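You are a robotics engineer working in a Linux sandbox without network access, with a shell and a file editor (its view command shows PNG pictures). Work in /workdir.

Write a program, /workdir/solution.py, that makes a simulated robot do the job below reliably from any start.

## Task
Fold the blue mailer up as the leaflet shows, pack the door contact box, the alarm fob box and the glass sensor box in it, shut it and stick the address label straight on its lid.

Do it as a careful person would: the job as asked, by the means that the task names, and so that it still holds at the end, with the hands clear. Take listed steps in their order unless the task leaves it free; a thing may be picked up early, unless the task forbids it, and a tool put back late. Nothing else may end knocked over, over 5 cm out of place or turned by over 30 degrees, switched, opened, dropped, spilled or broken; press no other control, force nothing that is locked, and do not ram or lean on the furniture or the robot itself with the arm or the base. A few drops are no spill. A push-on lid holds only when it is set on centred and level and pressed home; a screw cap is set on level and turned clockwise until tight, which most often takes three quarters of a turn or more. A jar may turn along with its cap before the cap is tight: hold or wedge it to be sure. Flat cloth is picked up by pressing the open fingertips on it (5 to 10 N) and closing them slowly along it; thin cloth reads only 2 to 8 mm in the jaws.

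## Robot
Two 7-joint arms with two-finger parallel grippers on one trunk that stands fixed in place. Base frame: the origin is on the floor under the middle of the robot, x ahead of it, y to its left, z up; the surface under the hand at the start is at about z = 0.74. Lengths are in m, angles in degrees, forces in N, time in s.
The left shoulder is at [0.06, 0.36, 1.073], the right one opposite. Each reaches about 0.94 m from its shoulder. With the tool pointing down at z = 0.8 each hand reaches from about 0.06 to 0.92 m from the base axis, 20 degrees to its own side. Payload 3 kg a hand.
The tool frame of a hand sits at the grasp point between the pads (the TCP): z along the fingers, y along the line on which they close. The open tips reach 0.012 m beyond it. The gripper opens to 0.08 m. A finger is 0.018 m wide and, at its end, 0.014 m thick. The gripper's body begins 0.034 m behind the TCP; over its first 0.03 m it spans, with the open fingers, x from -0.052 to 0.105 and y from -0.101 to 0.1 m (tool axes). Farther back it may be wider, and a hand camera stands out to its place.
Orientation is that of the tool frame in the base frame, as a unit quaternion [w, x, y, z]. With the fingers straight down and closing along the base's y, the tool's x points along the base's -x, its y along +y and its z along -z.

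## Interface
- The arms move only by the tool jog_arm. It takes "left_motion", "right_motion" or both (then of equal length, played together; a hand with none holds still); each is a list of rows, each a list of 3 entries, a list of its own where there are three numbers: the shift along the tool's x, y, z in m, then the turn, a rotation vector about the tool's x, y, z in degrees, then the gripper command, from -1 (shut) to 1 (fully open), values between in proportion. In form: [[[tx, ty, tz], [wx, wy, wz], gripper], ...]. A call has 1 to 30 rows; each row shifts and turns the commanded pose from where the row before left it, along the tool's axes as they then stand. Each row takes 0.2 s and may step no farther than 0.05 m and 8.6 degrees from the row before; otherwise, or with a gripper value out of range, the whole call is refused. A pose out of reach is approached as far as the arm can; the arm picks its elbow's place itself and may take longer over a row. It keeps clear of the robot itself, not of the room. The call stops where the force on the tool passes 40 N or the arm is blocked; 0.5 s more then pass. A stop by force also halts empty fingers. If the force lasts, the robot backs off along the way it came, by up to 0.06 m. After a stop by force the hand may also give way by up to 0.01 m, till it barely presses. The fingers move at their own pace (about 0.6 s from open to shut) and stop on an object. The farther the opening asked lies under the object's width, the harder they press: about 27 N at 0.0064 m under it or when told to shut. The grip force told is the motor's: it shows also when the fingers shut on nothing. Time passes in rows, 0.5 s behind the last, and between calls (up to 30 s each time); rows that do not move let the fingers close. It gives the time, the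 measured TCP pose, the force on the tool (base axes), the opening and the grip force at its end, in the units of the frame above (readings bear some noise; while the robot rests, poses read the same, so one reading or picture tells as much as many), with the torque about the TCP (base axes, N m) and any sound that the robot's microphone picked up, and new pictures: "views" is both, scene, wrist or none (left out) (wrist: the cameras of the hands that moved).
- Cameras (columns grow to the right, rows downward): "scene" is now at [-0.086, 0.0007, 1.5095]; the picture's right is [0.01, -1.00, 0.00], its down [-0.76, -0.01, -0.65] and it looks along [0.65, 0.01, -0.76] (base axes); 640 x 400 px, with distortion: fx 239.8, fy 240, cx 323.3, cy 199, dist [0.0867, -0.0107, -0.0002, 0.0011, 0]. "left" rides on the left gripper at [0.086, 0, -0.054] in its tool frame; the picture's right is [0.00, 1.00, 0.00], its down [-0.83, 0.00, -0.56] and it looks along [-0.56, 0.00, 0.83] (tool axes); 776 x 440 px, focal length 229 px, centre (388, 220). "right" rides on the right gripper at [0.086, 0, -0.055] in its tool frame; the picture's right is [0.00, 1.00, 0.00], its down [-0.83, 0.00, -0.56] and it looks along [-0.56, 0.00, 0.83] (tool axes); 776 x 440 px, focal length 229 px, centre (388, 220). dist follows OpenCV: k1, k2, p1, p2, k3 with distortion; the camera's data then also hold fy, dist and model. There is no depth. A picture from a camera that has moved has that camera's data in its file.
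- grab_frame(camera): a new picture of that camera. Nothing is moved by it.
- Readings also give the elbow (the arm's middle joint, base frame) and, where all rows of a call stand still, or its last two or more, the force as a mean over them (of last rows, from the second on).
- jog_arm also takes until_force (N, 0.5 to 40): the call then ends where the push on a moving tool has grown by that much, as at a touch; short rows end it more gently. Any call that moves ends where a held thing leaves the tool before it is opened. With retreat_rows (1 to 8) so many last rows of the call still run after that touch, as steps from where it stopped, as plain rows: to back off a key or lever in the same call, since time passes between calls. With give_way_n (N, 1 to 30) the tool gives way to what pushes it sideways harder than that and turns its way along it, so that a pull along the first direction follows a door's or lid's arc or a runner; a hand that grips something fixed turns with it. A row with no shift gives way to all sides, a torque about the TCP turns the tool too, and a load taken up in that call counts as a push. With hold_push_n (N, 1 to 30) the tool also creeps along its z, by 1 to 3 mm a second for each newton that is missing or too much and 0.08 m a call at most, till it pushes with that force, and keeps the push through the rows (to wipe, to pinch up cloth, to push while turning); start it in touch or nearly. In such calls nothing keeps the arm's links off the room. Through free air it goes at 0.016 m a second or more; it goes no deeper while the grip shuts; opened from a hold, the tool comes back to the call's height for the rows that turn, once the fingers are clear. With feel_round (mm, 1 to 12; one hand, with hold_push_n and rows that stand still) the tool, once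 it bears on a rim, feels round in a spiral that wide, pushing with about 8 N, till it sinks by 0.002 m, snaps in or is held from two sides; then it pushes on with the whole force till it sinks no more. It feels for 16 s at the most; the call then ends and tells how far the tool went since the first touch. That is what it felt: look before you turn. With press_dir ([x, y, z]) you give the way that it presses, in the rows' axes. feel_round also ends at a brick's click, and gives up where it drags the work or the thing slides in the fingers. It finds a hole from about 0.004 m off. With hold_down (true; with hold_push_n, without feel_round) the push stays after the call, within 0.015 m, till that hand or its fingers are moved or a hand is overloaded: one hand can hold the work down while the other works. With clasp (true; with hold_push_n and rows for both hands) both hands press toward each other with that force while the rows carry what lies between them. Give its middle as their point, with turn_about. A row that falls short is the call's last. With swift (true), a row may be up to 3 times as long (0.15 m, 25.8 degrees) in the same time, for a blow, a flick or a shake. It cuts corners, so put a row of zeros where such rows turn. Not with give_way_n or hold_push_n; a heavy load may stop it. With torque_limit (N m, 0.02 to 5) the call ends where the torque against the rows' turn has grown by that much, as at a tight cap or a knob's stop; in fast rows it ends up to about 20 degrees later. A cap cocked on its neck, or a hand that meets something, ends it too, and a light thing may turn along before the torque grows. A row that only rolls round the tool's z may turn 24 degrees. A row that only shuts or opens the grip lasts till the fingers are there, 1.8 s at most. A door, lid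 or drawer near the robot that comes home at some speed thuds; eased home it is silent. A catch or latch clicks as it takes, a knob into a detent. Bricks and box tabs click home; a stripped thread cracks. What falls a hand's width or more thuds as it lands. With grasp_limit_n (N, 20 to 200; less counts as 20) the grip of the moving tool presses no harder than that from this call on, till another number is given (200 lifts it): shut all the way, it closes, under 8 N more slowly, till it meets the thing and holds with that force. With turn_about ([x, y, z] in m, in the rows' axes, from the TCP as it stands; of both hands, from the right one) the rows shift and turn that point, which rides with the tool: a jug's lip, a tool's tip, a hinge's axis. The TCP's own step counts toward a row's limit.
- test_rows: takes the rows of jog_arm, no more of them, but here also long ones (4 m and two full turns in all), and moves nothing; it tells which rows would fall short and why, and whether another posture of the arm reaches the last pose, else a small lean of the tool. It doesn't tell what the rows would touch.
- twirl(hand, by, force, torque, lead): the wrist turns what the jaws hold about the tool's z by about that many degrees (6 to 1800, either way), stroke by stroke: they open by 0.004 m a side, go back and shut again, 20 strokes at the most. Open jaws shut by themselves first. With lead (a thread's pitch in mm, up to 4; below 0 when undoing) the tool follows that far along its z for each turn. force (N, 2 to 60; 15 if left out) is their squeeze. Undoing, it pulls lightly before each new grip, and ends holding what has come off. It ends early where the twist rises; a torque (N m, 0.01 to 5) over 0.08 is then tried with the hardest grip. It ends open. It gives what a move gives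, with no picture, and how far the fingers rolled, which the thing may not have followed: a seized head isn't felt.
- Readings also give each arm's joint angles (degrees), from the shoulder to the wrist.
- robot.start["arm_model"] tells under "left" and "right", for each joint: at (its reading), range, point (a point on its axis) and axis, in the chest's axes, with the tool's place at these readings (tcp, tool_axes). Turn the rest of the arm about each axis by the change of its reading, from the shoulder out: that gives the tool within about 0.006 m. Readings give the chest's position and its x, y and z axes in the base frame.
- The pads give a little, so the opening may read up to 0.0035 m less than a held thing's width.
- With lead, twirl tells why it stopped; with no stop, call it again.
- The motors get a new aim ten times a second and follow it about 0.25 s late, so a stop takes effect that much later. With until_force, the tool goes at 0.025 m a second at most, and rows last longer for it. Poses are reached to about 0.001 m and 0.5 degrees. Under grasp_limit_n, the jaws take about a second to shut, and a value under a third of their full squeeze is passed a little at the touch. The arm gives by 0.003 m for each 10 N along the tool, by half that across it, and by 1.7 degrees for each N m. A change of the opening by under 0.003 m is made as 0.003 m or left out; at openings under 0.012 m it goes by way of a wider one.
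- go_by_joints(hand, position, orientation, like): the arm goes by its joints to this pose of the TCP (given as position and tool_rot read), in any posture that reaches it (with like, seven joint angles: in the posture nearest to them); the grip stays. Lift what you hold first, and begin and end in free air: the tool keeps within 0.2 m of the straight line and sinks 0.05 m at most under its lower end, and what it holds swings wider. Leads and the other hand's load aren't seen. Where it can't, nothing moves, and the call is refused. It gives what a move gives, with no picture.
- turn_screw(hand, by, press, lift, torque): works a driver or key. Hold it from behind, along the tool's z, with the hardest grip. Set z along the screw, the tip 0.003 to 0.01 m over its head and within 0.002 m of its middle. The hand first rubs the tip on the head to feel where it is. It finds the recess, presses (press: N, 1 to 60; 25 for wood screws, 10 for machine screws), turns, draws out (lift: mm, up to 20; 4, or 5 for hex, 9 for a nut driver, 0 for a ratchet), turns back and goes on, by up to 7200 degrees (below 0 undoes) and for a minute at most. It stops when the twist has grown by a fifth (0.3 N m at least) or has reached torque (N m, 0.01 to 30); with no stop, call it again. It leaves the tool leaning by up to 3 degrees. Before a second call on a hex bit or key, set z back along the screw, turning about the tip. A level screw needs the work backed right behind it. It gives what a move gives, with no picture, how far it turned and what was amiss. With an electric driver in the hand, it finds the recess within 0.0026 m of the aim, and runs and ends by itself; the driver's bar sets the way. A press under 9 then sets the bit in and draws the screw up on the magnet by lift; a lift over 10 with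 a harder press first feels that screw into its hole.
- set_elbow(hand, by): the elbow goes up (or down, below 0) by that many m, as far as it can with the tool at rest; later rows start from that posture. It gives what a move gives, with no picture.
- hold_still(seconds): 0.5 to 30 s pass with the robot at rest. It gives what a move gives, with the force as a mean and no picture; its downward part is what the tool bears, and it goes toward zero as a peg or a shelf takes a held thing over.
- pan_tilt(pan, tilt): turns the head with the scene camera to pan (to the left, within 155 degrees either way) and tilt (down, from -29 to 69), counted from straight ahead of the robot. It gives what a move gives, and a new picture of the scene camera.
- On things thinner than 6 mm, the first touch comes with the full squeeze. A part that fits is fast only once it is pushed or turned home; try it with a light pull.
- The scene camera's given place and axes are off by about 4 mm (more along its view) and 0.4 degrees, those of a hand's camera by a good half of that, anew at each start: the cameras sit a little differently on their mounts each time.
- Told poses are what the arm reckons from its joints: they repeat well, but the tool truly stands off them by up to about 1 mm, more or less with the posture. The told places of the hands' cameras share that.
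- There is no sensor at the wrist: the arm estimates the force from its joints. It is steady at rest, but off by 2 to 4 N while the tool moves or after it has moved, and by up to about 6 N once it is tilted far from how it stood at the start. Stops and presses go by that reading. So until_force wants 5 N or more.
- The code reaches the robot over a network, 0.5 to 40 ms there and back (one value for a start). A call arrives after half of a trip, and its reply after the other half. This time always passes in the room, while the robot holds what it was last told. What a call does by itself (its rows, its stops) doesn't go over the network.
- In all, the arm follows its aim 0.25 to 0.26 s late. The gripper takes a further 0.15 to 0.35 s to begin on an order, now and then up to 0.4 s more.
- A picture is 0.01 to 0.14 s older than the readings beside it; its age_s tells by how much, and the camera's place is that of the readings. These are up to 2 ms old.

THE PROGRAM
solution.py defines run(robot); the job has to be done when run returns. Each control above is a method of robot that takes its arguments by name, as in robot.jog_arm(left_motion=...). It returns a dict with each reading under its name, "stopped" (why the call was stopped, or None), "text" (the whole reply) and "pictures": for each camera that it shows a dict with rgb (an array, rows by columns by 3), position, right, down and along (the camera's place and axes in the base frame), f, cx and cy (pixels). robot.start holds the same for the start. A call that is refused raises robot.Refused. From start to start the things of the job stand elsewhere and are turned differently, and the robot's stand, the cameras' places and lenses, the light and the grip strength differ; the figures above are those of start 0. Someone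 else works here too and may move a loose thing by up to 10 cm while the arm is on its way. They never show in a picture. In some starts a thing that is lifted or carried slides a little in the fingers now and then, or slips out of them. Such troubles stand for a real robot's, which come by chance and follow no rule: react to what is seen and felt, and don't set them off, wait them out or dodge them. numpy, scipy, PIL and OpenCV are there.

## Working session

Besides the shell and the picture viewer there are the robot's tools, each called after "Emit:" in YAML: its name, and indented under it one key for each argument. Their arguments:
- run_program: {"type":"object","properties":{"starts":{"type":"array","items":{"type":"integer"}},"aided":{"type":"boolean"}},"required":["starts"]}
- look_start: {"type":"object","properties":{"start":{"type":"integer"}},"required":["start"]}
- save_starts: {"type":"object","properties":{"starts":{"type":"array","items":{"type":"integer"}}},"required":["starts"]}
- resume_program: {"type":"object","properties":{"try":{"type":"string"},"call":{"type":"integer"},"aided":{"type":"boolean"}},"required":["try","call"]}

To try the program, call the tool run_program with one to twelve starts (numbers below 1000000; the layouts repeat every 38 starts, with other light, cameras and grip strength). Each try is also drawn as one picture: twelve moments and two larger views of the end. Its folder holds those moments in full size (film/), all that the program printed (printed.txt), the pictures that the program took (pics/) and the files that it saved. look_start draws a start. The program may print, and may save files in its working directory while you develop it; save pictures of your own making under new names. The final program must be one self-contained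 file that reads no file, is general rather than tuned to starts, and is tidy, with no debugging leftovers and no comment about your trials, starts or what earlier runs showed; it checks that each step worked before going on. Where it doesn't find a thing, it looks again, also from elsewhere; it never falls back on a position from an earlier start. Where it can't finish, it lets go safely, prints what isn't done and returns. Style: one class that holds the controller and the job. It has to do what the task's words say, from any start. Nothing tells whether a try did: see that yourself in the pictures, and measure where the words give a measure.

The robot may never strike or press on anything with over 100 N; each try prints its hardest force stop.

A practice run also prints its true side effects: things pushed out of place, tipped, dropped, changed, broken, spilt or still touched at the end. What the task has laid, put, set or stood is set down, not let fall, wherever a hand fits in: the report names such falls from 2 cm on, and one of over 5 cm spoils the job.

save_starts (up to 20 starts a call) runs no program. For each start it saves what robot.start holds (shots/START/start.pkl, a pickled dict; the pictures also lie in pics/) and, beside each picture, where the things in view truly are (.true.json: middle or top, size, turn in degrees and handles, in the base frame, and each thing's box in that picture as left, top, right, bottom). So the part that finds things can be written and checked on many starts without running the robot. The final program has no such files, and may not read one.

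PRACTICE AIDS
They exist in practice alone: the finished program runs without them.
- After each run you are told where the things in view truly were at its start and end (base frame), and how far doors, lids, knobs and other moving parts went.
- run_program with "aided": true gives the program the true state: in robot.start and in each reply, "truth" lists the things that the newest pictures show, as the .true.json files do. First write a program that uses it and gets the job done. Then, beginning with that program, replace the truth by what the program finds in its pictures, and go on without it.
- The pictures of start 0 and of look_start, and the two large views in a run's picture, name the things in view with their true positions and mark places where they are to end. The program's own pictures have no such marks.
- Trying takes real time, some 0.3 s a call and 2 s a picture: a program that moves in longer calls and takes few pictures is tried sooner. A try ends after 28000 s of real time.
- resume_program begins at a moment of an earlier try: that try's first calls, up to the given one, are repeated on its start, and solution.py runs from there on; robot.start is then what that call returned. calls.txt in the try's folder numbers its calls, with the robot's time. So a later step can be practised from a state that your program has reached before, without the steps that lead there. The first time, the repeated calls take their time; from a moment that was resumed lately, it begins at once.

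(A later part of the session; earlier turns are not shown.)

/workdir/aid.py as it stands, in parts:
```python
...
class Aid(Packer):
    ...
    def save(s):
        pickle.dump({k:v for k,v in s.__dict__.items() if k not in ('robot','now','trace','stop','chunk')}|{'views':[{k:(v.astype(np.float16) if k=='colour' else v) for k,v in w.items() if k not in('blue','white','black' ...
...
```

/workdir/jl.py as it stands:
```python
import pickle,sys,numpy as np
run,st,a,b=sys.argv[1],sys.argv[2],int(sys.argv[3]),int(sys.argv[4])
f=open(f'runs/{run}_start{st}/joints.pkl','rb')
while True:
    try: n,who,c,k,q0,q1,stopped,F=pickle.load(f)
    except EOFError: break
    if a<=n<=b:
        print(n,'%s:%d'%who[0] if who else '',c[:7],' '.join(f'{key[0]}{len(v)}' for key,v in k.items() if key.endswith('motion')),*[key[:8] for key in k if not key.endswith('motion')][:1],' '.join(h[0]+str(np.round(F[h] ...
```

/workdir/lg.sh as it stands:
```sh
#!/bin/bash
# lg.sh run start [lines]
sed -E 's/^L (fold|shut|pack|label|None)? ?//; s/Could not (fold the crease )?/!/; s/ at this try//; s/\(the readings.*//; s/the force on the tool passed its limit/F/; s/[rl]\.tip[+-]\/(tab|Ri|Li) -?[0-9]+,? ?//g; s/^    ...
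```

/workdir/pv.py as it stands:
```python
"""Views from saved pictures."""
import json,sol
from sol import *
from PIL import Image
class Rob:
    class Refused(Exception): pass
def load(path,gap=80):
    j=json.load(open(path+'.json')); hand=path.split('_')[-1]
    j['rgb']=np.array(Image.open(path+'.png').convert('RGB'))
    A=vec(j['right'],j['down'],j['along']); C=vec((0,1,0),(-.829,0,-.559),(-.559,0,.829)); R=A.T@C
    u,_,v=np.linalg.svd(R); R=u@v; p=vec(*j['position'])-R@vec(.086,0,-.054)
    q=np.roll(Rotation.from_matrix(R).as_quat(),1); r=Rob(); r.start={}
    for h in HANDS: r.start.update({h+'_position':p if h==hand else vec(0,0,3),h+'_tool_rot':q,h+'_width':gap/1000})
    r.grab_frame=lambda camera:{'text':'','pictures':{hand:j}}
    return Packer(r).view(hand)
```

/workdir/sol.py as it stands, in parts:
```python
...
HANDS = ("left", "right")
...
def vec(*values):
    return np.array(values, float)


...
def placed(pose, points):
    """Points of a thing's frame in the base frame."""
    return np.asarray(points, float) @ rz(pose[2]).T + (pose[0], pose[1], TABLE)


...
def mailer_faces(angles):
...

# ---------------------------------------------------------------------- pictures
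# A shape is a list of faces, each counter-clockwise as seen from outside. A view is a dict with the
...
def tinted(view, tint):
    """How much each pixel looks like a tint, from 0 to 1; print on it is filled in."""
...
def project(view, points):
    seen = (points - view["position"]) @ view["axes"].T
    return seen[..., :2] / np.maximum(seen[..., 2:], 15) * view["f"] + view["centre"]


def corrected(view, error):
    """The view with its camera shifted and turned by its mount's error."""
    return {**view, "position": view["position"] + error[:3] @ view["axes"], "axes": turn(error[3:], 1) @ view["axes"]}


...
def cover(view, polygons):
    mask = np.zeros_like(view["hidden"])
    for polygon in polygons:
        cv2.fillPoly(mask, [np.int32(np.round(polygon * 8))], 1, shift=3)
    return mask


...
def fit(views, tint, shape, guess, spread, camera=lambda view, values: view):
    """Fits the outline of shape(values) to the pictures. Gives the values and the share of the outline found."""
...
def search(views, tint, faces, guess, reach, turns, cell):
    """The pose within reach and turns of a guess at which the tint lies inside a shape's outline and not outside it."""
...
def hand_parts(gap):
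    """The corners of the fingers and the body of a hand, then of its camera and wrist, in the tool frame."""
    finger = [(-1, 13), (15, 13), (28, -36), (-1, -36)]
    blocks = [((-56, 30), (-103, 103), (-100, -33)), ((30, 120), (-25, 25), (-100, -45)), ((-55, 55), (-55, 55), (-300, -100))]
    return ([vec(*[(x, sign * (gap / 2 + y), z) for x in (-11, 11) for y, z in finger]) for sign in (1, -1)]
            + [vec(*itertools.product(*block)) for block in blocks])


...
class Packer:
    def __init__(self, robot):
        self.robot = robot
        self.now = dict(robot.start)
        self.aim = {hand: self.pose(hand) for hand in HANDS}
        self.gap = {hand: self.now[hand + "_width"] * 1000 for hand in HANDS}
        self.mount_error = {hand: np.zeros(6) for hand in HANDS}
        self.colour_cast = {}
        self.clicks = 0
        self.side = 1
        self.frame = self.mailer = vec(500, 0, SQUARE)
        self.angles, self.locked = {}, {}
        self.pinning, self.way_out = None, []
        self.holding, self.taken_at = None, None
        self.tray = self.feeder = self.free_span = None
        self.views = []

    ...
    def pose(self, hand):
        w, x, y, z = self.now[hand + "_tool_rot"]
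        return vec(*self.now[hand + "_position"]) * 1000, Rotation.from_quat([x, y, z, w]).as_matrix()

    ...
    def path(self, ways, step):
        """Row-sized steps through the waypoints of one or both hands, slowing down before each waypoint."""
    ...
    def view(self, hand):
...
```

```bash
cd /workdir && ls -ld --time-style=full-iso runs/072_start*/film.png | cut -c30-; nproc; ./lg.sh 072 96 99 | head -32; ./lg.sh 072 97 199 | head -42; python3 jl.py 072 90 212 235
```

```text
778 1970-01-01 00:00:00.000000000 +0000 runs/072_start100/film.png
693 1970-01-01 00:00:00.000000000 +0000 runs/072_start102/film.png
119 1970-01-01 00:00:00.000000000 +0000 runs/072_start109/film.png
795 1970-01-01 00:00:00.000000000 +0000 runs/072_start88/film.png
155 1970-01-01 00:00:00.000000000 +0000 runs/072_start90/film.png
749 1970-01-01 00:00:00.000000000 +0000 runs/072_start93/film.png
420 1970-01-01 00:00:00.000000000 +0000 runs/072_start96/film.png
562 1970-01-01 00:00:00.000000000 +0000 runs/072_start97/film.png
2
survey c6 [535 30 -110] 335 e[-0.2 -0.5 0.2] tray[-3.1 -0.1 -0.5] lab[1.2 3.3 0.2]
c29 1.00 e[-0.2 -0.6 0.4] F87/84 Rf-13/-12 Lf-13/-12
> 36 [('park', 534)] heard: thud
make_room c38 0.95 e[0.1 -0.8 0.1] F82/76 at[383 -60 -89]
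make_room c47 0.99 e[-0.1 -0.3 0.2] at[430 5 -90]
!back: a finger has met something
at c75 [B28 Rf-12 Lf-12 F84 Lw40] M[-1.8 -0.6 0.3] l[111.4 174.7 97.4] f[-2 -1 0] w3 r[-224.6 1.1 26] f[-1 -1 -1] w51
   ~ l.tip+/Lw -2, l.fin+/Lw 4, l.tip-/Lw 2 l[-41,49,58,125,18,21,-36] r[7,18,12,149,-41,23,-32]
c84 0.83 e[-0.1 -3.6 -0.3] B-0/17 L0/-0 Rb1/0 Rw0/0 Lb0/1 Lw31/31
c126 1.00 e[2.1 -1.2 0.3] B82/81 L-19/-17 Rb-14/-10 Rw-3/0 Lb-12/-10 Lw-5/-4
c136 0.94 e[1.4 -0.3 -0.3] B63/62 Lb20/87
make_room c148 0.95 e[1 -1.1 -0.2] Lb20/87 at[414 -9 -90]
c162 0.95 e[1.8 -0.3 -0] B62/62 Lb88/91
c171 0.95 e[1.5 0.3 -0.3] F72/72 Lf88/91
c177 0.94 e[1.6 -0.5 -0.2] F85/85
c184 0.99 e[2.7 -0.2 -0.1] B77/77
!outer-: stopped in row 6 (left hand): F at 44 N 
at c196 [Rb-9 B77 Li120 Lf106 Lo92 Lb96 L-18 Lw-4] M[-2.2 -1.3 0.9] l[71.5 3.2 54.7] f[1 0 1] w40 r[-224.7 0.3 5.4] f[-1 0 -2] w50
   ~ l.tip+/Lo 0, l.tip+/Lt 4, l[36,18,4,145,20,13,20] r[2,21,14,150,-53,21,-24]
c205 0.98 e[-0.4 -1 0.4] F84/84 B77/77 Lo48/49 Lt59/1 Li3/66 Lf88/91 Lb88/88
!outer-: stopped in row 17 (left hand): F at 48 N 
at c214 [Li118 Lf110 Lt-2 Lb98] M[-3.6 -1.2 0.4] l[70.1 2.7 57.5] f[-1 -2 1] w39 r[-225.5 1.4 5.7] f[-1 0 -2] w51
   ~ l.tip+/Lo -0, l.tip+/Lt 3, l[56,19,-12,142,40,16,5] r[-2,21,15,151,-55,21,-23]
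c223 0.97 e[0.8 -0.6 0] F83/84 B77/77 Lo49/51 Lt65/1 Li3/68 Lf88/91 Lb88/91
!outer-: stopped in row 17 (left hand): F at 47 N 
at c232 [] M[-1.4 -1.4 0] l[71.5 1.5 56.9] f[1 -1 1] w40 r[-225.5 0.5 5.8] f[-1 0 -2] w51
   ~ l.tip+/Lo -0, l.tip+/Lt 4, l[55,19,-11,142,39,16,5] r[-4,21,16,151,-56,21,-22]
c241 0.99 e[0.5 -0.3 -0.3] F83/83 B76/76 Lo50/52 Lt66/2 Li-2/69 Lf88/91 Lb89/91
> 295 [('latch', 976)] heard: click, click
c302 0.90 e[0.9 -0.2 -0.1] F91/88 B86/88 Lo85/90 Lt66/79 Li-1/100 Lf88/90 Lb88/90
make_room c314 0.98 e[1 -0.6 -0.3] at[436 118 -90]
c328 0.95 e[0.2 -0.9 -0.3] B88/88 Rb88/83 Lt80/94 Li100/86
survey c6 [370 -9 -80] 238 e[-2.1 0.2 0.3] tray[-3.6 2.8 0.8] lab[4.2 -1.1 0.3]
c29 0.99 e[-1.5 -0 0.1] F88/86 Rf-16/-14 Lf-10/-14
make_room c39 0.99 e[-1.9 -0 0.1] at[346 -10 -90]
c86 0.95 e[-0.8 0.3 -0.1] B83/83 L-17/-17 Rb-15/-12 Rw-4/0 Lb-6/-12 Lw3/-4
make_room c98 0.94 e[-2.1 0.7 -0.4] at[443 1 -90]
c112 0.99 e[-0.2 0.5 -0.2] B64/64 Lb88/88
c122 0.99 e[0.3 0.2 -0.3] F75/74 Lf88/90
c128 0.98 e[-0.4 1.2 -0.2] F86/86
c134 0.99 e[0.8 1.2 -0.2] B80/80
> 171 [('latch', 976)] heard: click, click
c178 0.87 e[-0.6 0.1 -0.1] F95/88 B87/88 Lo92/90 Lt80/79 Li100/100 Lf90/90 Lb90/90
make_room c190 0.92 e[-1.1 1 -0.1] at[464 120 -90]
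c204 1.00 e[-2.5 -0.6 -0.1] B88/89 Rb88/86
c214 0.99 e[-3.2 1.1 -0.3] F88/90 Rf25/86
c223 1.00 e[-3.6 -0.1 -0.1] F88/90 Rf88/88
> 259 [('latch', 976)] heard: click, click
c266 0.95 e[-6 -0.1 0.2] F88/90 B88/89 Ro88/90 Rt80/79 Ri100/100 Rf90/90 Rb90/90 Lt80/85 Li100/94
c271 0.88 e[-1.1 0.5 -0.5] Lt80/85 Li100/94
A door c275 [488 495 -137] e[-2.3 0.7 0.3]
put c281 0.93 e[-3.3 0.2 -0.8] Lt80/85 Li100/94
c288 0.88 e[-1.5 0.6 -0.2] Lt80/85 Li100/94
A alarm c292 [433 440 -134] e[-2.2 -0.1 0.5]
put c298 0.89 e[-3.7 -0.1 -0.5] Lt80/85 Li100/94
c305 0.87 e[-1.3 0.6 -0.2] Lt80/85 Li100/94
A glass c309 [380 383 -130] e[-2 -0.5 -0.2]
put c315 0.91 e[-3.7 -0.2 -0.5] Lt80/85 Li100/94
c322 0.87 e[-1.4 0.6 -0.1] Lt80/85 Li100/94
c339 0.89 e[-2.4 0.5 -0.3] L-21/-24 Rw89/89 Lt80/85 Li100/94
c356 0.94 e[-2 0.1 -0.3] L-21/-24 Lt80/85 Li100/94 Lw87/88
c371 0.94 e[-0.3 -0.4 -0.4] L-27/-30 T58/54 Rt80/95 Ri100/85 Lt80/85 Li100/94
tuck:1123 c373 [Li94 Rb90 B90 Lt85 Rw89 L-30 Ro90 Lb90 Rt95 Lw88 Ri85 Lo90 F90 Rf90 Lf90 T54] M[-0.3 -0.4 -0.4] l[26.3 145.5 194.9] f[-1 0 3] w55 r[-69.4 -38 65.9] f[3 -3 28] w6
tuck:1124 c374 [T116] M[-0.3 -0.4 -0.4] l[26.5 109.7 161.3] f[1 0 6] w55 r[-69.5 -38 65.9] f[4 -2 27] w6
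tuck:1125 c375 [L13] M[-0.3 -0.4 -0.4] l[26.2 15.8 143.4] f[2 2 4] w56
tuck:1126 c376 [Rw91 T138] M[4.6 10.3 -6.4] l[28.7 11.2 145.5] f[2 4 0] w37 r[-70.2 -39 65.7] f[1 -5 27] w6
tuck:1126 c377 [] M[4.7 11.3 -6.4] l[27.1 9.1 147.3] f[8 10 5] w38 r[-70.9 -38.7 65.8] f[-1 -6 27] w6
tuck:1128 c381 [Rw89 L58] M[-2.6 17.7 -3.4] l[23.7 -29.9 96.6] f[1 -1 5] w39 r[-150 0.2 298.7] f[2 0 0] w80
tuck:1129 c382 [L55 T100] M[-3.3 24.6 -1.4] l[24.7 -48.8 95.2] f[2 0 2] w78 r[-149.9 0.2 298.7] f[1 0 0] w80
tuck:1130 c383 [L82 T79] M[-3.3 24.6 -1.4] l[24.3 -55.1 75.7] f[0 -1 5] w77 r[-150 0.1 298.8] f[2 0 -1] w80
tuck:1131 c384 [L85 T65] M[-3.3 24.6 -1.4] l[24.5 -55 72.4] f[3 -3 12] w77 r[-149.9 -0 298.8] f[2 0 -1] w80
tuck:1133 c386 [L52 T71] M[-3.3 24.6 -1.4] l[24.7 -55.5 137.4] f[1 0 0] w78 r[-149.9 0.3 298.7] f[2 0 0] w80
c392 0.67 e[-1.8 -1.9 0.5] L53/52 T122/71 Rt80/94 Ri100/85 Lt80/85 Li100/94
tuck:1123 c399 [Rw103 L58 T100] M[-0.2 -2 -1] l[24.6 -21 119.3] f[2 -1 1] w55 r[-83.9 -38.2 79.5] f[-6 -5 25] w5
214 pin:547 jog_arm l15 l[0,2,1] r[0,2,0] 
215 pin:548 jog_arm l1 until_fo l[1,1,2] r[-1,2,-1] 
216 pin:550 jog_arm l4 l[0,1,1] r[0,2,-1] 
217 pin:551 jog_arm l6 hold_pus l[1,0,4] r[-1,2,-1] 
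219 unpin:565 jog_arm l4 l[0,1,-1] r[0,1,-1] 
220 unpin:566 jog_arm l6 l[0,0,-1] r[0,0,-2] 
221 park:534 jog_arm l13 l[0,0,-1] r[0,0,-2] 
224 fold_ear:913 jog_arm r21 l[0,0,1] r[-1,1,-2] 
225 fold_ear:914 jog_arm r30 l[1,1,0] r[-2,-3,4] 
226 fold_ear:914 jog_arm r14 l[1,0,0] r[-2,-1,-2] stopped in row 12 (right hand): 
227 fold_ear:914 jog_arm r4 l[2,0,0] r[-1,-2,0] 
228 wait:508 hold_st  seconds l[2,0,0] r[-1,-2,0] 
229 fold_ear:916 jog_arm r15 l[2,1,0] r[-2,1,0] 
230 fold_ear:917 jog_arm r9 l[1,1,0] r[0,-1,0] 
231 park:534 jog_arm r20 l[1,1,0] r[-1,0,-2] 
232 swing_arm:513 go_by_j  hand l[1,2,1] r[-2,2,-1] 
235 carry:751 jog_arm r18 l[1,2,0] r[-2,-1,0] 
```

```bash
cd /workdir && ls runs/072_start90/pics | grep png | tr '\n' ' '; ls runs/072_start90 runs/072_start90/film; ls runs/072_start102/pics | grep png | tail -40 | tr '\n' ' '
```

```text
000_left.png 000_right.png 000_scene.png 002_left.png 003_right.png 006_left.png 007_right.png 014_left.png 026_left.png 027_right.png 034_left.png 046_left.png 047_right.png 054_right.png 079_left.png 080_right.png 090_left.png 091_right.png 097_left.png 148_left.png 153_left.png 154_right.png 159_left.png 170_left.png 181_left.png 188_left.png 195_left.png 244_left.png 256_left.png 257_right.png 262_right.png 266_left.png 267_right.png 278_left.png 279_right.png 288_left.png 289_right.png 294_right.png 298_left.png 299_right.png 309_left.png 310_right.png 315_right.png 324_right.png 343_left.png 344_right.png 349_right.png 358_left.png 359_right.png 367_left.png 368_right.png 374_right.png 382_left.png 383_right.png 388_right.png 397_left.png 398_right.png runs/072_start90:
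calls.txt
film
film.png
joints.pkl
log.txt
pics
printed.txt
solution.py

runs/072_start90/film:
00_0s.png
01_38s.png
02_62s.png
03_102s.png
04_151s.png
05_198s.png
06_284s.png
07_354s.png
08_502s.png
09_693s.png
10_776s.png
11_869s.png
377_right.png 379_left.png 382_left.png 388_right.png 395_left.png 396_right.png 401_right.png 413_left.png 414_right.png 419_left.png 431_left.png 432_right.png 437_left.png 448_left.png 467_left.png 468_right.png 471_right.png 474_right.png 480_right.png 481_left.png 497_left.png 498_right.png 500_right.png 502_right.png 504_right.png 506_right.png 508_left.png 509_right.png 511_right.png 513_right.png 515_right.png 517_right.png 519_left.png 520_right.png 522_right.png 524_right.png 526_right.png 528_right.png 530_left.png 531_right.png 
```

```bash
cd /workdir && python3 -c "
from PIL import Image
P='runs/072_start90/pics/'
n=['262_right','266_left','278_left','279_right']
im=Image.new('RGB',(1552,880))
for i,k in enumerate(n): im.paste(Image.open(P+k+'.png'),((i%2)*776,(i//2)*440))
im.save('v.png')"
```

```text
(no output)
```

View /workdir/v.png

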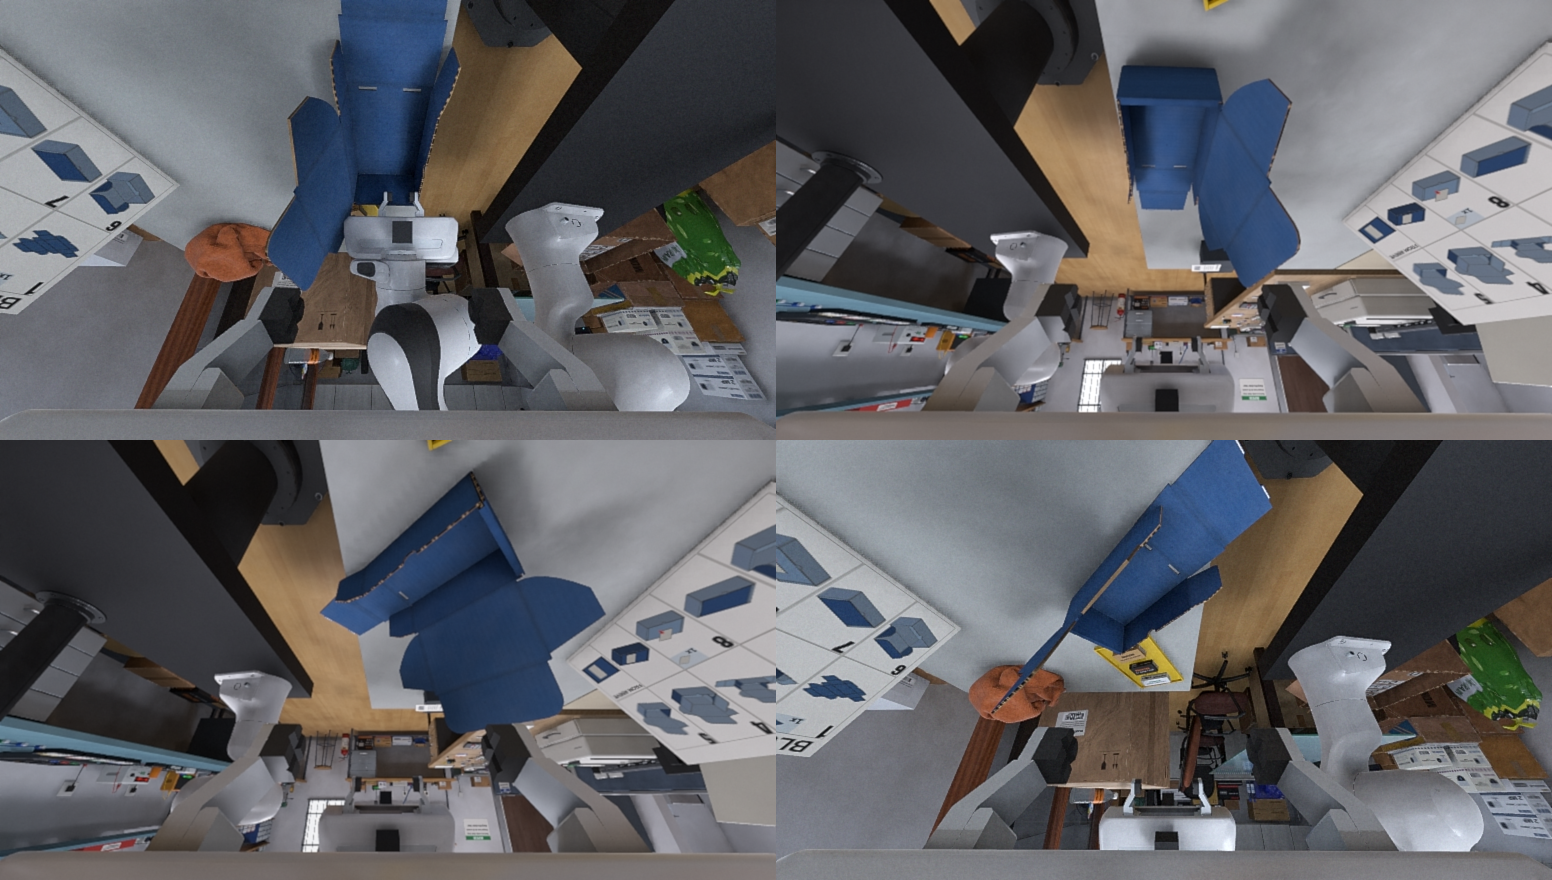

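```bash
cd /workdir && python3 jl.py 072 90 243 264; ls -t state | wc -l; cat > t30.py <<'E'
import pickle,glob,sys
from pv import *
import aid
def state(n,near):
    for f in glob.glob('state/*.pkl'):
        s=pickle.load(open(f,'rb'))
        if s['n']==n and np.abs(s['mailer'][:2]-near).max()<3: return s
def draw(v,faces,name):
    im=np.clip(v['colour']*150,0,255).astype(np.uint8).copy(); im[v['hidden']>0]//=2
    im=cv2.resize(im,None,fx=2,fy=2)
    for f in faces: cv2.polylines(im,[np.int32((project(v,f)+.25)*2)],True,(255,255,0),1)
    Image.fromarray(im).save(name)
if __name__=='__main__':
    s=state(213,(461,80)); print(s['mailer'],{k:round(v) for k,v in s['angles'].items()},s['locked'])
    v=corrected(load('runs/072_start90/pics/262_right'),s['mount_error']['right'])
    A={**s['angles'],**s['locked']}
    pose=search([v],'blue',mailer_faces(A),s['mailer'],130,25,5); print(pose)
    for p0 in (pose,s['mailer']):
        p,f=fit([v],'blue',lambda p:[placed(p,f) for f in mailer_faces(A)],p0,[15,15,8]); print(p,f)
    draw(v,[placed(s['mailer'],f) for f in mailer_faces(A)],'v.png')
E
python3 t30.py
```

```text
244 pin:547 jog_arm l15 l[0,2,2] r[-2,1,-1] 
245 pin:548 jog_arm l1 until_fo l[1,1,3] r[-1,2,-1] 
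246 pin:550 jog_arm l4 l[-1,2,2] r[-1,1,-1] 
247 pin:551 jog_arm l6 hold_pus l[-5,5,25] r[-1,1,-1] 
249 unpin:565 jog_arm l4 l[0,2,0] r[-1,1,-1] 
250 unpin:566 jog_arm l6 l[1,0,0] r[0,1,-1] 
251 park:534 jog_arm l13 l[1,2,0] r[-1,0,-1] 
254 fold_ear:913 jog_arm r22 l[1,1,0] r[-2,-10,32] 
255 fold_ear:914 jog_arm r30 l[2,1,1] r[-1,-1,0] 
256 fold_ear:914 jog_arm r2 l[2,1,1] r[0,-1,0] 
257 wait:508 hold_st  seconds l[2,1,1] r[0,-1,0] 
258 fold_ear:916 jog_arm r15 l[1,1,0] r[-1,0,0] 
259 fold_ear:917 jog_arm r9 l[2,1,0] r[0,1,0] 
260 park:534 jog_arm r20 l[0,2,0] r[-2,1,-2] 
261 swing_arm:513 go_by_j  hand l[0,0,1] r[0,0,0] 
264 pin:547 jog_arm l15 l[1,2,2] r[0,1,0] 
153Traceback (most recent call last):
  File "/workdir/t30.py", line 14, in <module>
    s=state(213,(461,80)); print(s['mailer'],{k:round(v) for k,v in s['angles'].items()},s['locked'])
                                 ~^^^^^^^^^^
TypeError: 'NoneType' object is not subscriptable
```

View /workdir/v.png

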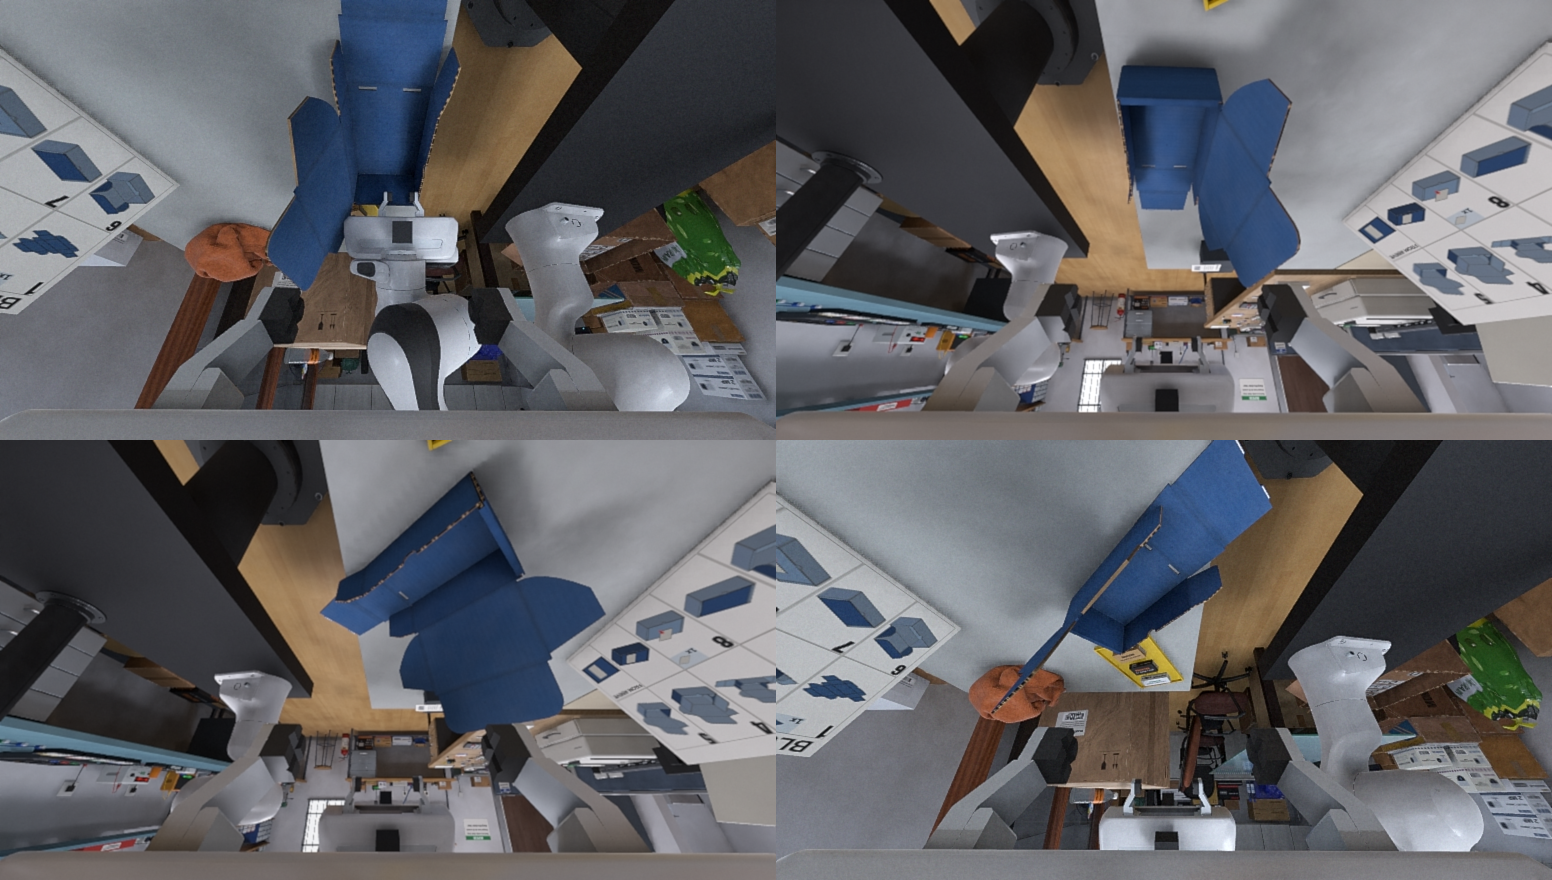

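```bash
cd /workdir && sed -i "s/s=state(213,(461,80));/s=[x for x in (pickle.load(open(f,'rb')) for f in glob.glob('state\/*.pkl')) if x['n']==201][0]; s['mailer']=vec(461,80,-90); s['locked']={'outer-':90,'top-':80,'inner-':100,'front ear-':90,'back ear-':90,'front':88,'back':88};/" t30.py && python3 t30.py && python3 -c "
from PIL import Image
Image.open('v.png').crop((400,0,1200,700)).save('v.png')"
```

```text
[461.  80. -90.] {'outer-': 90, 'top-': 80, 'inner-': 100, 'front ear-': 88, 'back ear-': 90, 'front': 96, 'back': 88, 'lid': -13, 'flap': 3, 'outer+': -1, 'top+': -3, 'inner+': -2, 'front ear+': -17, 'back ear+': -6, 'wing+': 3, 'wing-': -3} {'outer-': 90, 'top-': 80, 'inner-': 100, 'front ear-': 90, 'back ear-': 90, 'front': 88, 'back': 88}
[471.  90. -95.]
[465.7  83.6 -93.3] 0.8148148148148148
[465.6  83.4 -93.3] 0.8148148148148148
```

View /workdir/v.png

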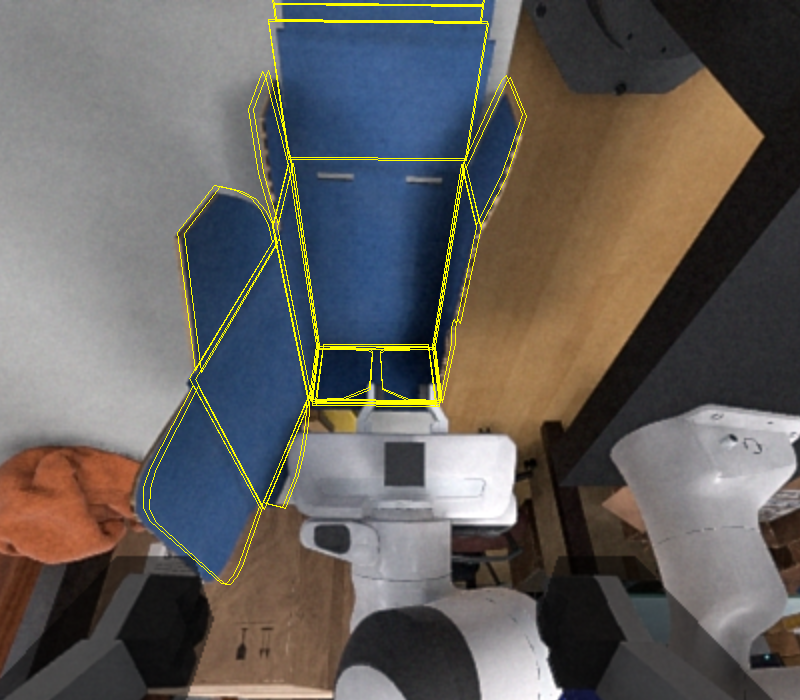

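```bash
cd /workdir && cat > pv.py <<'E'
"""Views from saved pictures."""
import json,sol,pickle,glob
from sol import *
from PIL import Image
class Rob:
    class Refused(Exception): pass
def load(path,gap=80,st=None):
    j=json.load(open(path+'.json')); hand=path.split('_')[-1]
    j['rgb']=np.array(Image.open(path+'.png').convert('RGB'))
    A=vec(j['right'],j['down'],j['along']); C=vec((0,1,0),(-.829,0,-.559),(-.559,0,.829)); R=A.T@C
    u,_,v=np.linalg.svd(R); R=u@v; p=vec(*j['position'])-R@vec(.086,0,-.054)
    q=np.roll(Rotation.from_matrix(R).as_quat(),1); r=Rob(); r.start={}
    for h in HANDS: r.start.update({h+'_position':p if h==hand else vec(0,0,3),h+'_tool_rot':q,h+'_width':gap/1000})
    r.grab_frame=lambda camera:{'text':'','pictures':{hand:j}}
    P=Packer(r)
    if st: P.colour_cast,P.mount_error=dict(st['colour_cast']),st['mount_error']
    return P.view(hand)
def states(n): return [x for x in (pickle.load(open(f,'rb')) for f in glob.glob('state/*.pkl')) if x['n']==n]
def draw(v,faces,name,tint=None):
    im=np.clip(v['colour']*150,0,255).astype(np.uint8).copy(); im[v['hidden']>0]//=2
    if tint: im=np.repeat((tinted(v,tint)*255).astype(np.uint8)[...,None],3,2)
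    im=cv2.resize(im,None,fx=2,fy=2)
    for f in faces: cv2.polylines(im,[np.int32((project(v,f)+.25)*2)],True,(255,0,0) if tint else (255,255,0),1)
    Image.fromarray(im).save(name)
E
cat > t30.py <<'E'
from pv import *
s=states(201)[0]; print(s['colour_cast'],s['mount_error'])
L={'outer-':90,'top-':80,'inner-':100,'front ear-':90,'back ear-':90,'front':88,'back':88}
v=load('runs/072_start90/pics/262_right',80,s)
A={k:a for k,a in s['angles'].items() if k not in L}
pose=search([v],'blue',mailer_faces({**A,**L}),vec(461,80,-90),130,25,5); print(pose)
sh=lambda p:[placed(p,f) for f in mailer_faces({**dict(zip(A,p[3:])),**L})]
p,f=fit([v],'blue',sh,[*pose,*A.values()],[15,15,8]+[4]*len(A)); print(p.round(),f)
draw(v,sh(p),'v.png','blue'); Image.open('v.png').crop((400,0,1200,700)).save('v.png')
E
python3 t30.py
```

```text
{'left': array([154., 154., 159.], dtype=float32), 'right': array([165., 171., 178.], dtype=float32)} {'left': array([-2.8047087 ,  0.81204002,  0.16071072,  0.2958655 ,  0.22800567,
       -0.12654424]), 'right': array([ 1.00267398, -1.41830554, -3.58372493, -0.12088931,  0.18064651,
        0.06665035])}
[471.  90. -95.]
[464.  87. -92. -15.   1.   2.  -3.  -2. -15.  -6.   3.  -5.] 0.9310344827586207
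```

View /workdir/v.png

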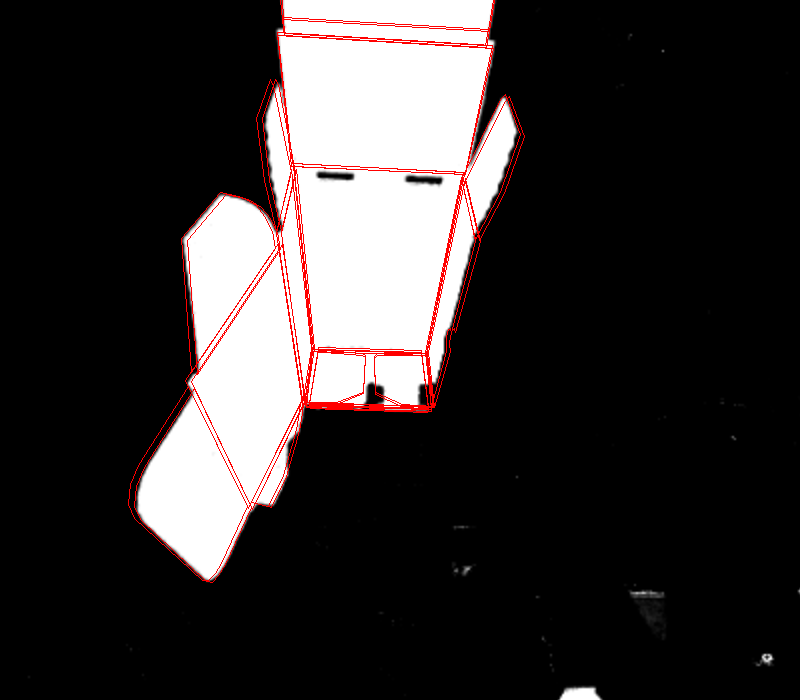

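```bash
cd /workdir && sed -n '217,222p' runs/072_start90/calls.txt | cut -c1-300; cat runs/072_start90/pics/262_right.json | tr -d ' \n' | cut -c1-600; ls runs/072_start90/pics | grep -v png | head -5; grep -n "def fk" -A14 sim.py | head -40
```

```text
217 565.8 s jog_arm
218 565.9 s grab_frame
219 567.4 s jog_arm
220 569.1 s jog_arm
221 572.3 s jog_arm
222 572.3 s grab_frame
{"position":[0.4624,-0.1763,1.0643],"right":[-1.0,-0.0052,-0.0018],"down":[-0.0043,0.5163,0.8564],"along":[-0.0035,0.8564,-0.5164],"f":229.1,"cx":388.0,"cy":220.0,"age_s":0.032}
000_left.json
000_right.json
000_scene.json
002_left.json
003_right.json
```

```bash
cd /workdir && cat > t30.py <<'E'
from pv import *
s=states(201)[0]
L={'outer-':90,'top-':80,'inner-':100,'front ear-':90,'back ear-':90,'front':88,'back':88}
v=load('runs/072_start90/pics/262_right',80,s)
class R: start={h+k:x for h in HANDS for k,x in (('_position',[0,0,1]),('_tool_rot',[0,0,1,0]),('_width',.08))}
b=Packer(R); b.frame=vec(461,80,-90)
p,r,g=b.at((-72,-24,52),ry(-26)@ALONG_FAR,32)
v['hidden']=np.maximum(v['hidden'],cover(v,[cv2.convexHull(project(v,p+q@r.T).astype(np.float32)) for q in hand_parts(32)]))
A={k:a for k,a in s['angles'].items() if k not in L}
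pose=search([v],'blue',mailer_faces({**A,**L}),vec(461,80,-90),130,25,5); print(pose)
sh=lambda p:[placed(p,f) for f in mailer_faces({**dict(zip(A,p[3:])),**L})]
p,f=fit([v],'blue',sh,[*pose,*A.values()],[15,15,8]+[4]*len(A)); print(p.round(),f)
draw(v,sh(p),'v.png'); Image.open('v.png').crop((400,0,1200,700)).save('v.png')
E
python3 t30.py
```

```text
[ 491.  130. -100.]
[466.  89. -93. -14.   1.   0.  -3.  -2. -16.  -6.   3.  -3.] 0.9117647058823529
```

View /workdir/v.png

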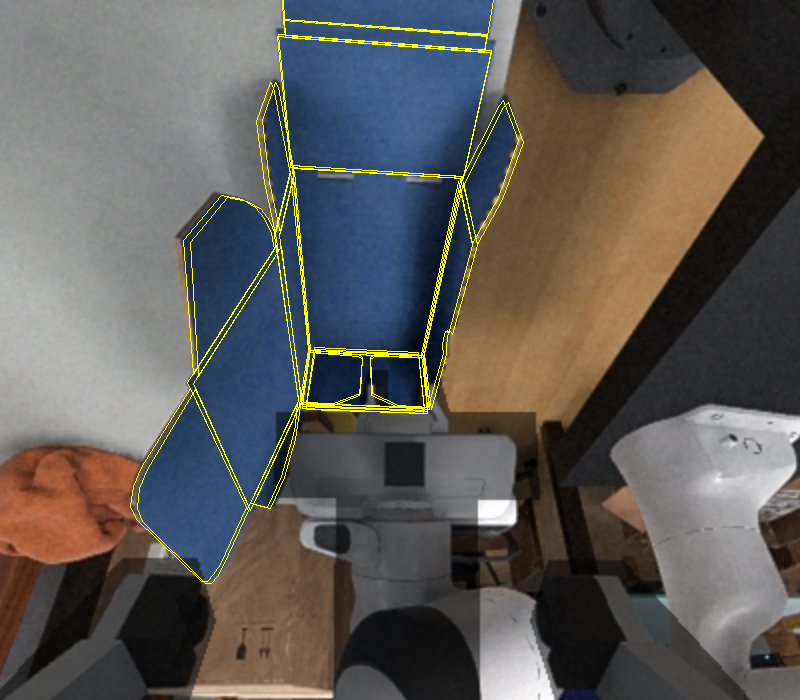

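```bash
cd /workdir && ls -lt --time-style=full-iso state | sed -n '2p;$p' | cut -c25-75; python3 jl.py 072 102 419 443; python3 -c "
from PIL import Image
P='runs/072_start102/pics/'
n=['480_right','481_left','497_left','498_right','474_right','471_right']
im=Image.new('RGB',(1552,1320))
for i,k in enumerate(n): im.paste(Image.open(P+k+'.png'),((i%2)*776,(i//2)*440))
im.save('v.png')"
```

```text
 6837093 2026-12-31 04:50:09.749847609 +0000 4307_2
    5233 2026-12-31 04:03:39.721772877 +0000 4302_1
420 take_label:1175 jog_arm r15 l[1,-2,2] r[0,-1,-4] 
421 take_label:1176 jog_arm r11 l[1,-2,1] r[-2,-1,-4] 
422 take_label:1177 jog_arm r8 l[1,-2,2] r[0,0,-4] 
423 take_label:1179 jog_arm r23 l[1,-2,2] r[-2,1,-3] 
424 take_label:1180 jog_arm r6 l[1,-2,2] r[-3,2,-3] 
427 pin:547 jog_arm l15 l[0,1,4] r[-2,1,-4] 
428 pin:548 jog_arm l1 until_fo l[0,0,4] r[-2,0,-4] 
429 pin:550 jog_arm l4 l[-1,1,6] r[-2,0,-4] 
430 pin:551 jog_arm l6 hold_pus l[-2,3,13] r[-2,0,-4] 
431 stick_label:1194 jog_arm r15 l[-2,4,14] r[-2,0,-3] 
432 stick_label:1195 jog_arm r23 l[-2,3,13] r[-2,1,-3] 
433 stick_label:1198 jog_arm r5 l[0,3,12] r[-1,1,-3] 
434 stick_label:1199 jog_arm r20 l[0,2,13] r[-1,1,-3] 
435 stick_label:1200 jog_arm r6 l[0,3,13] r[-1,1,-4] 
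436 park:534 jog_arm r14 l[0,0,10] r[0,0,-2] 
437 swing_arm:513 go_by_j  hand l[-2,0,13] r[-1,0,-1] 
438 unpin:565 jog_arm l4 l[0,0,1] r[-1,0,-1] 
439 unpin:566 jog_arm l7 l[0,-1,1] r[-2,1,-1] 
440 park:534 jog_arm l11 l[0,0,0] r[-1,0,-2] 
443 find:640 jog_arm r15 l[0,-1,2] r[0,0,-3] 
```

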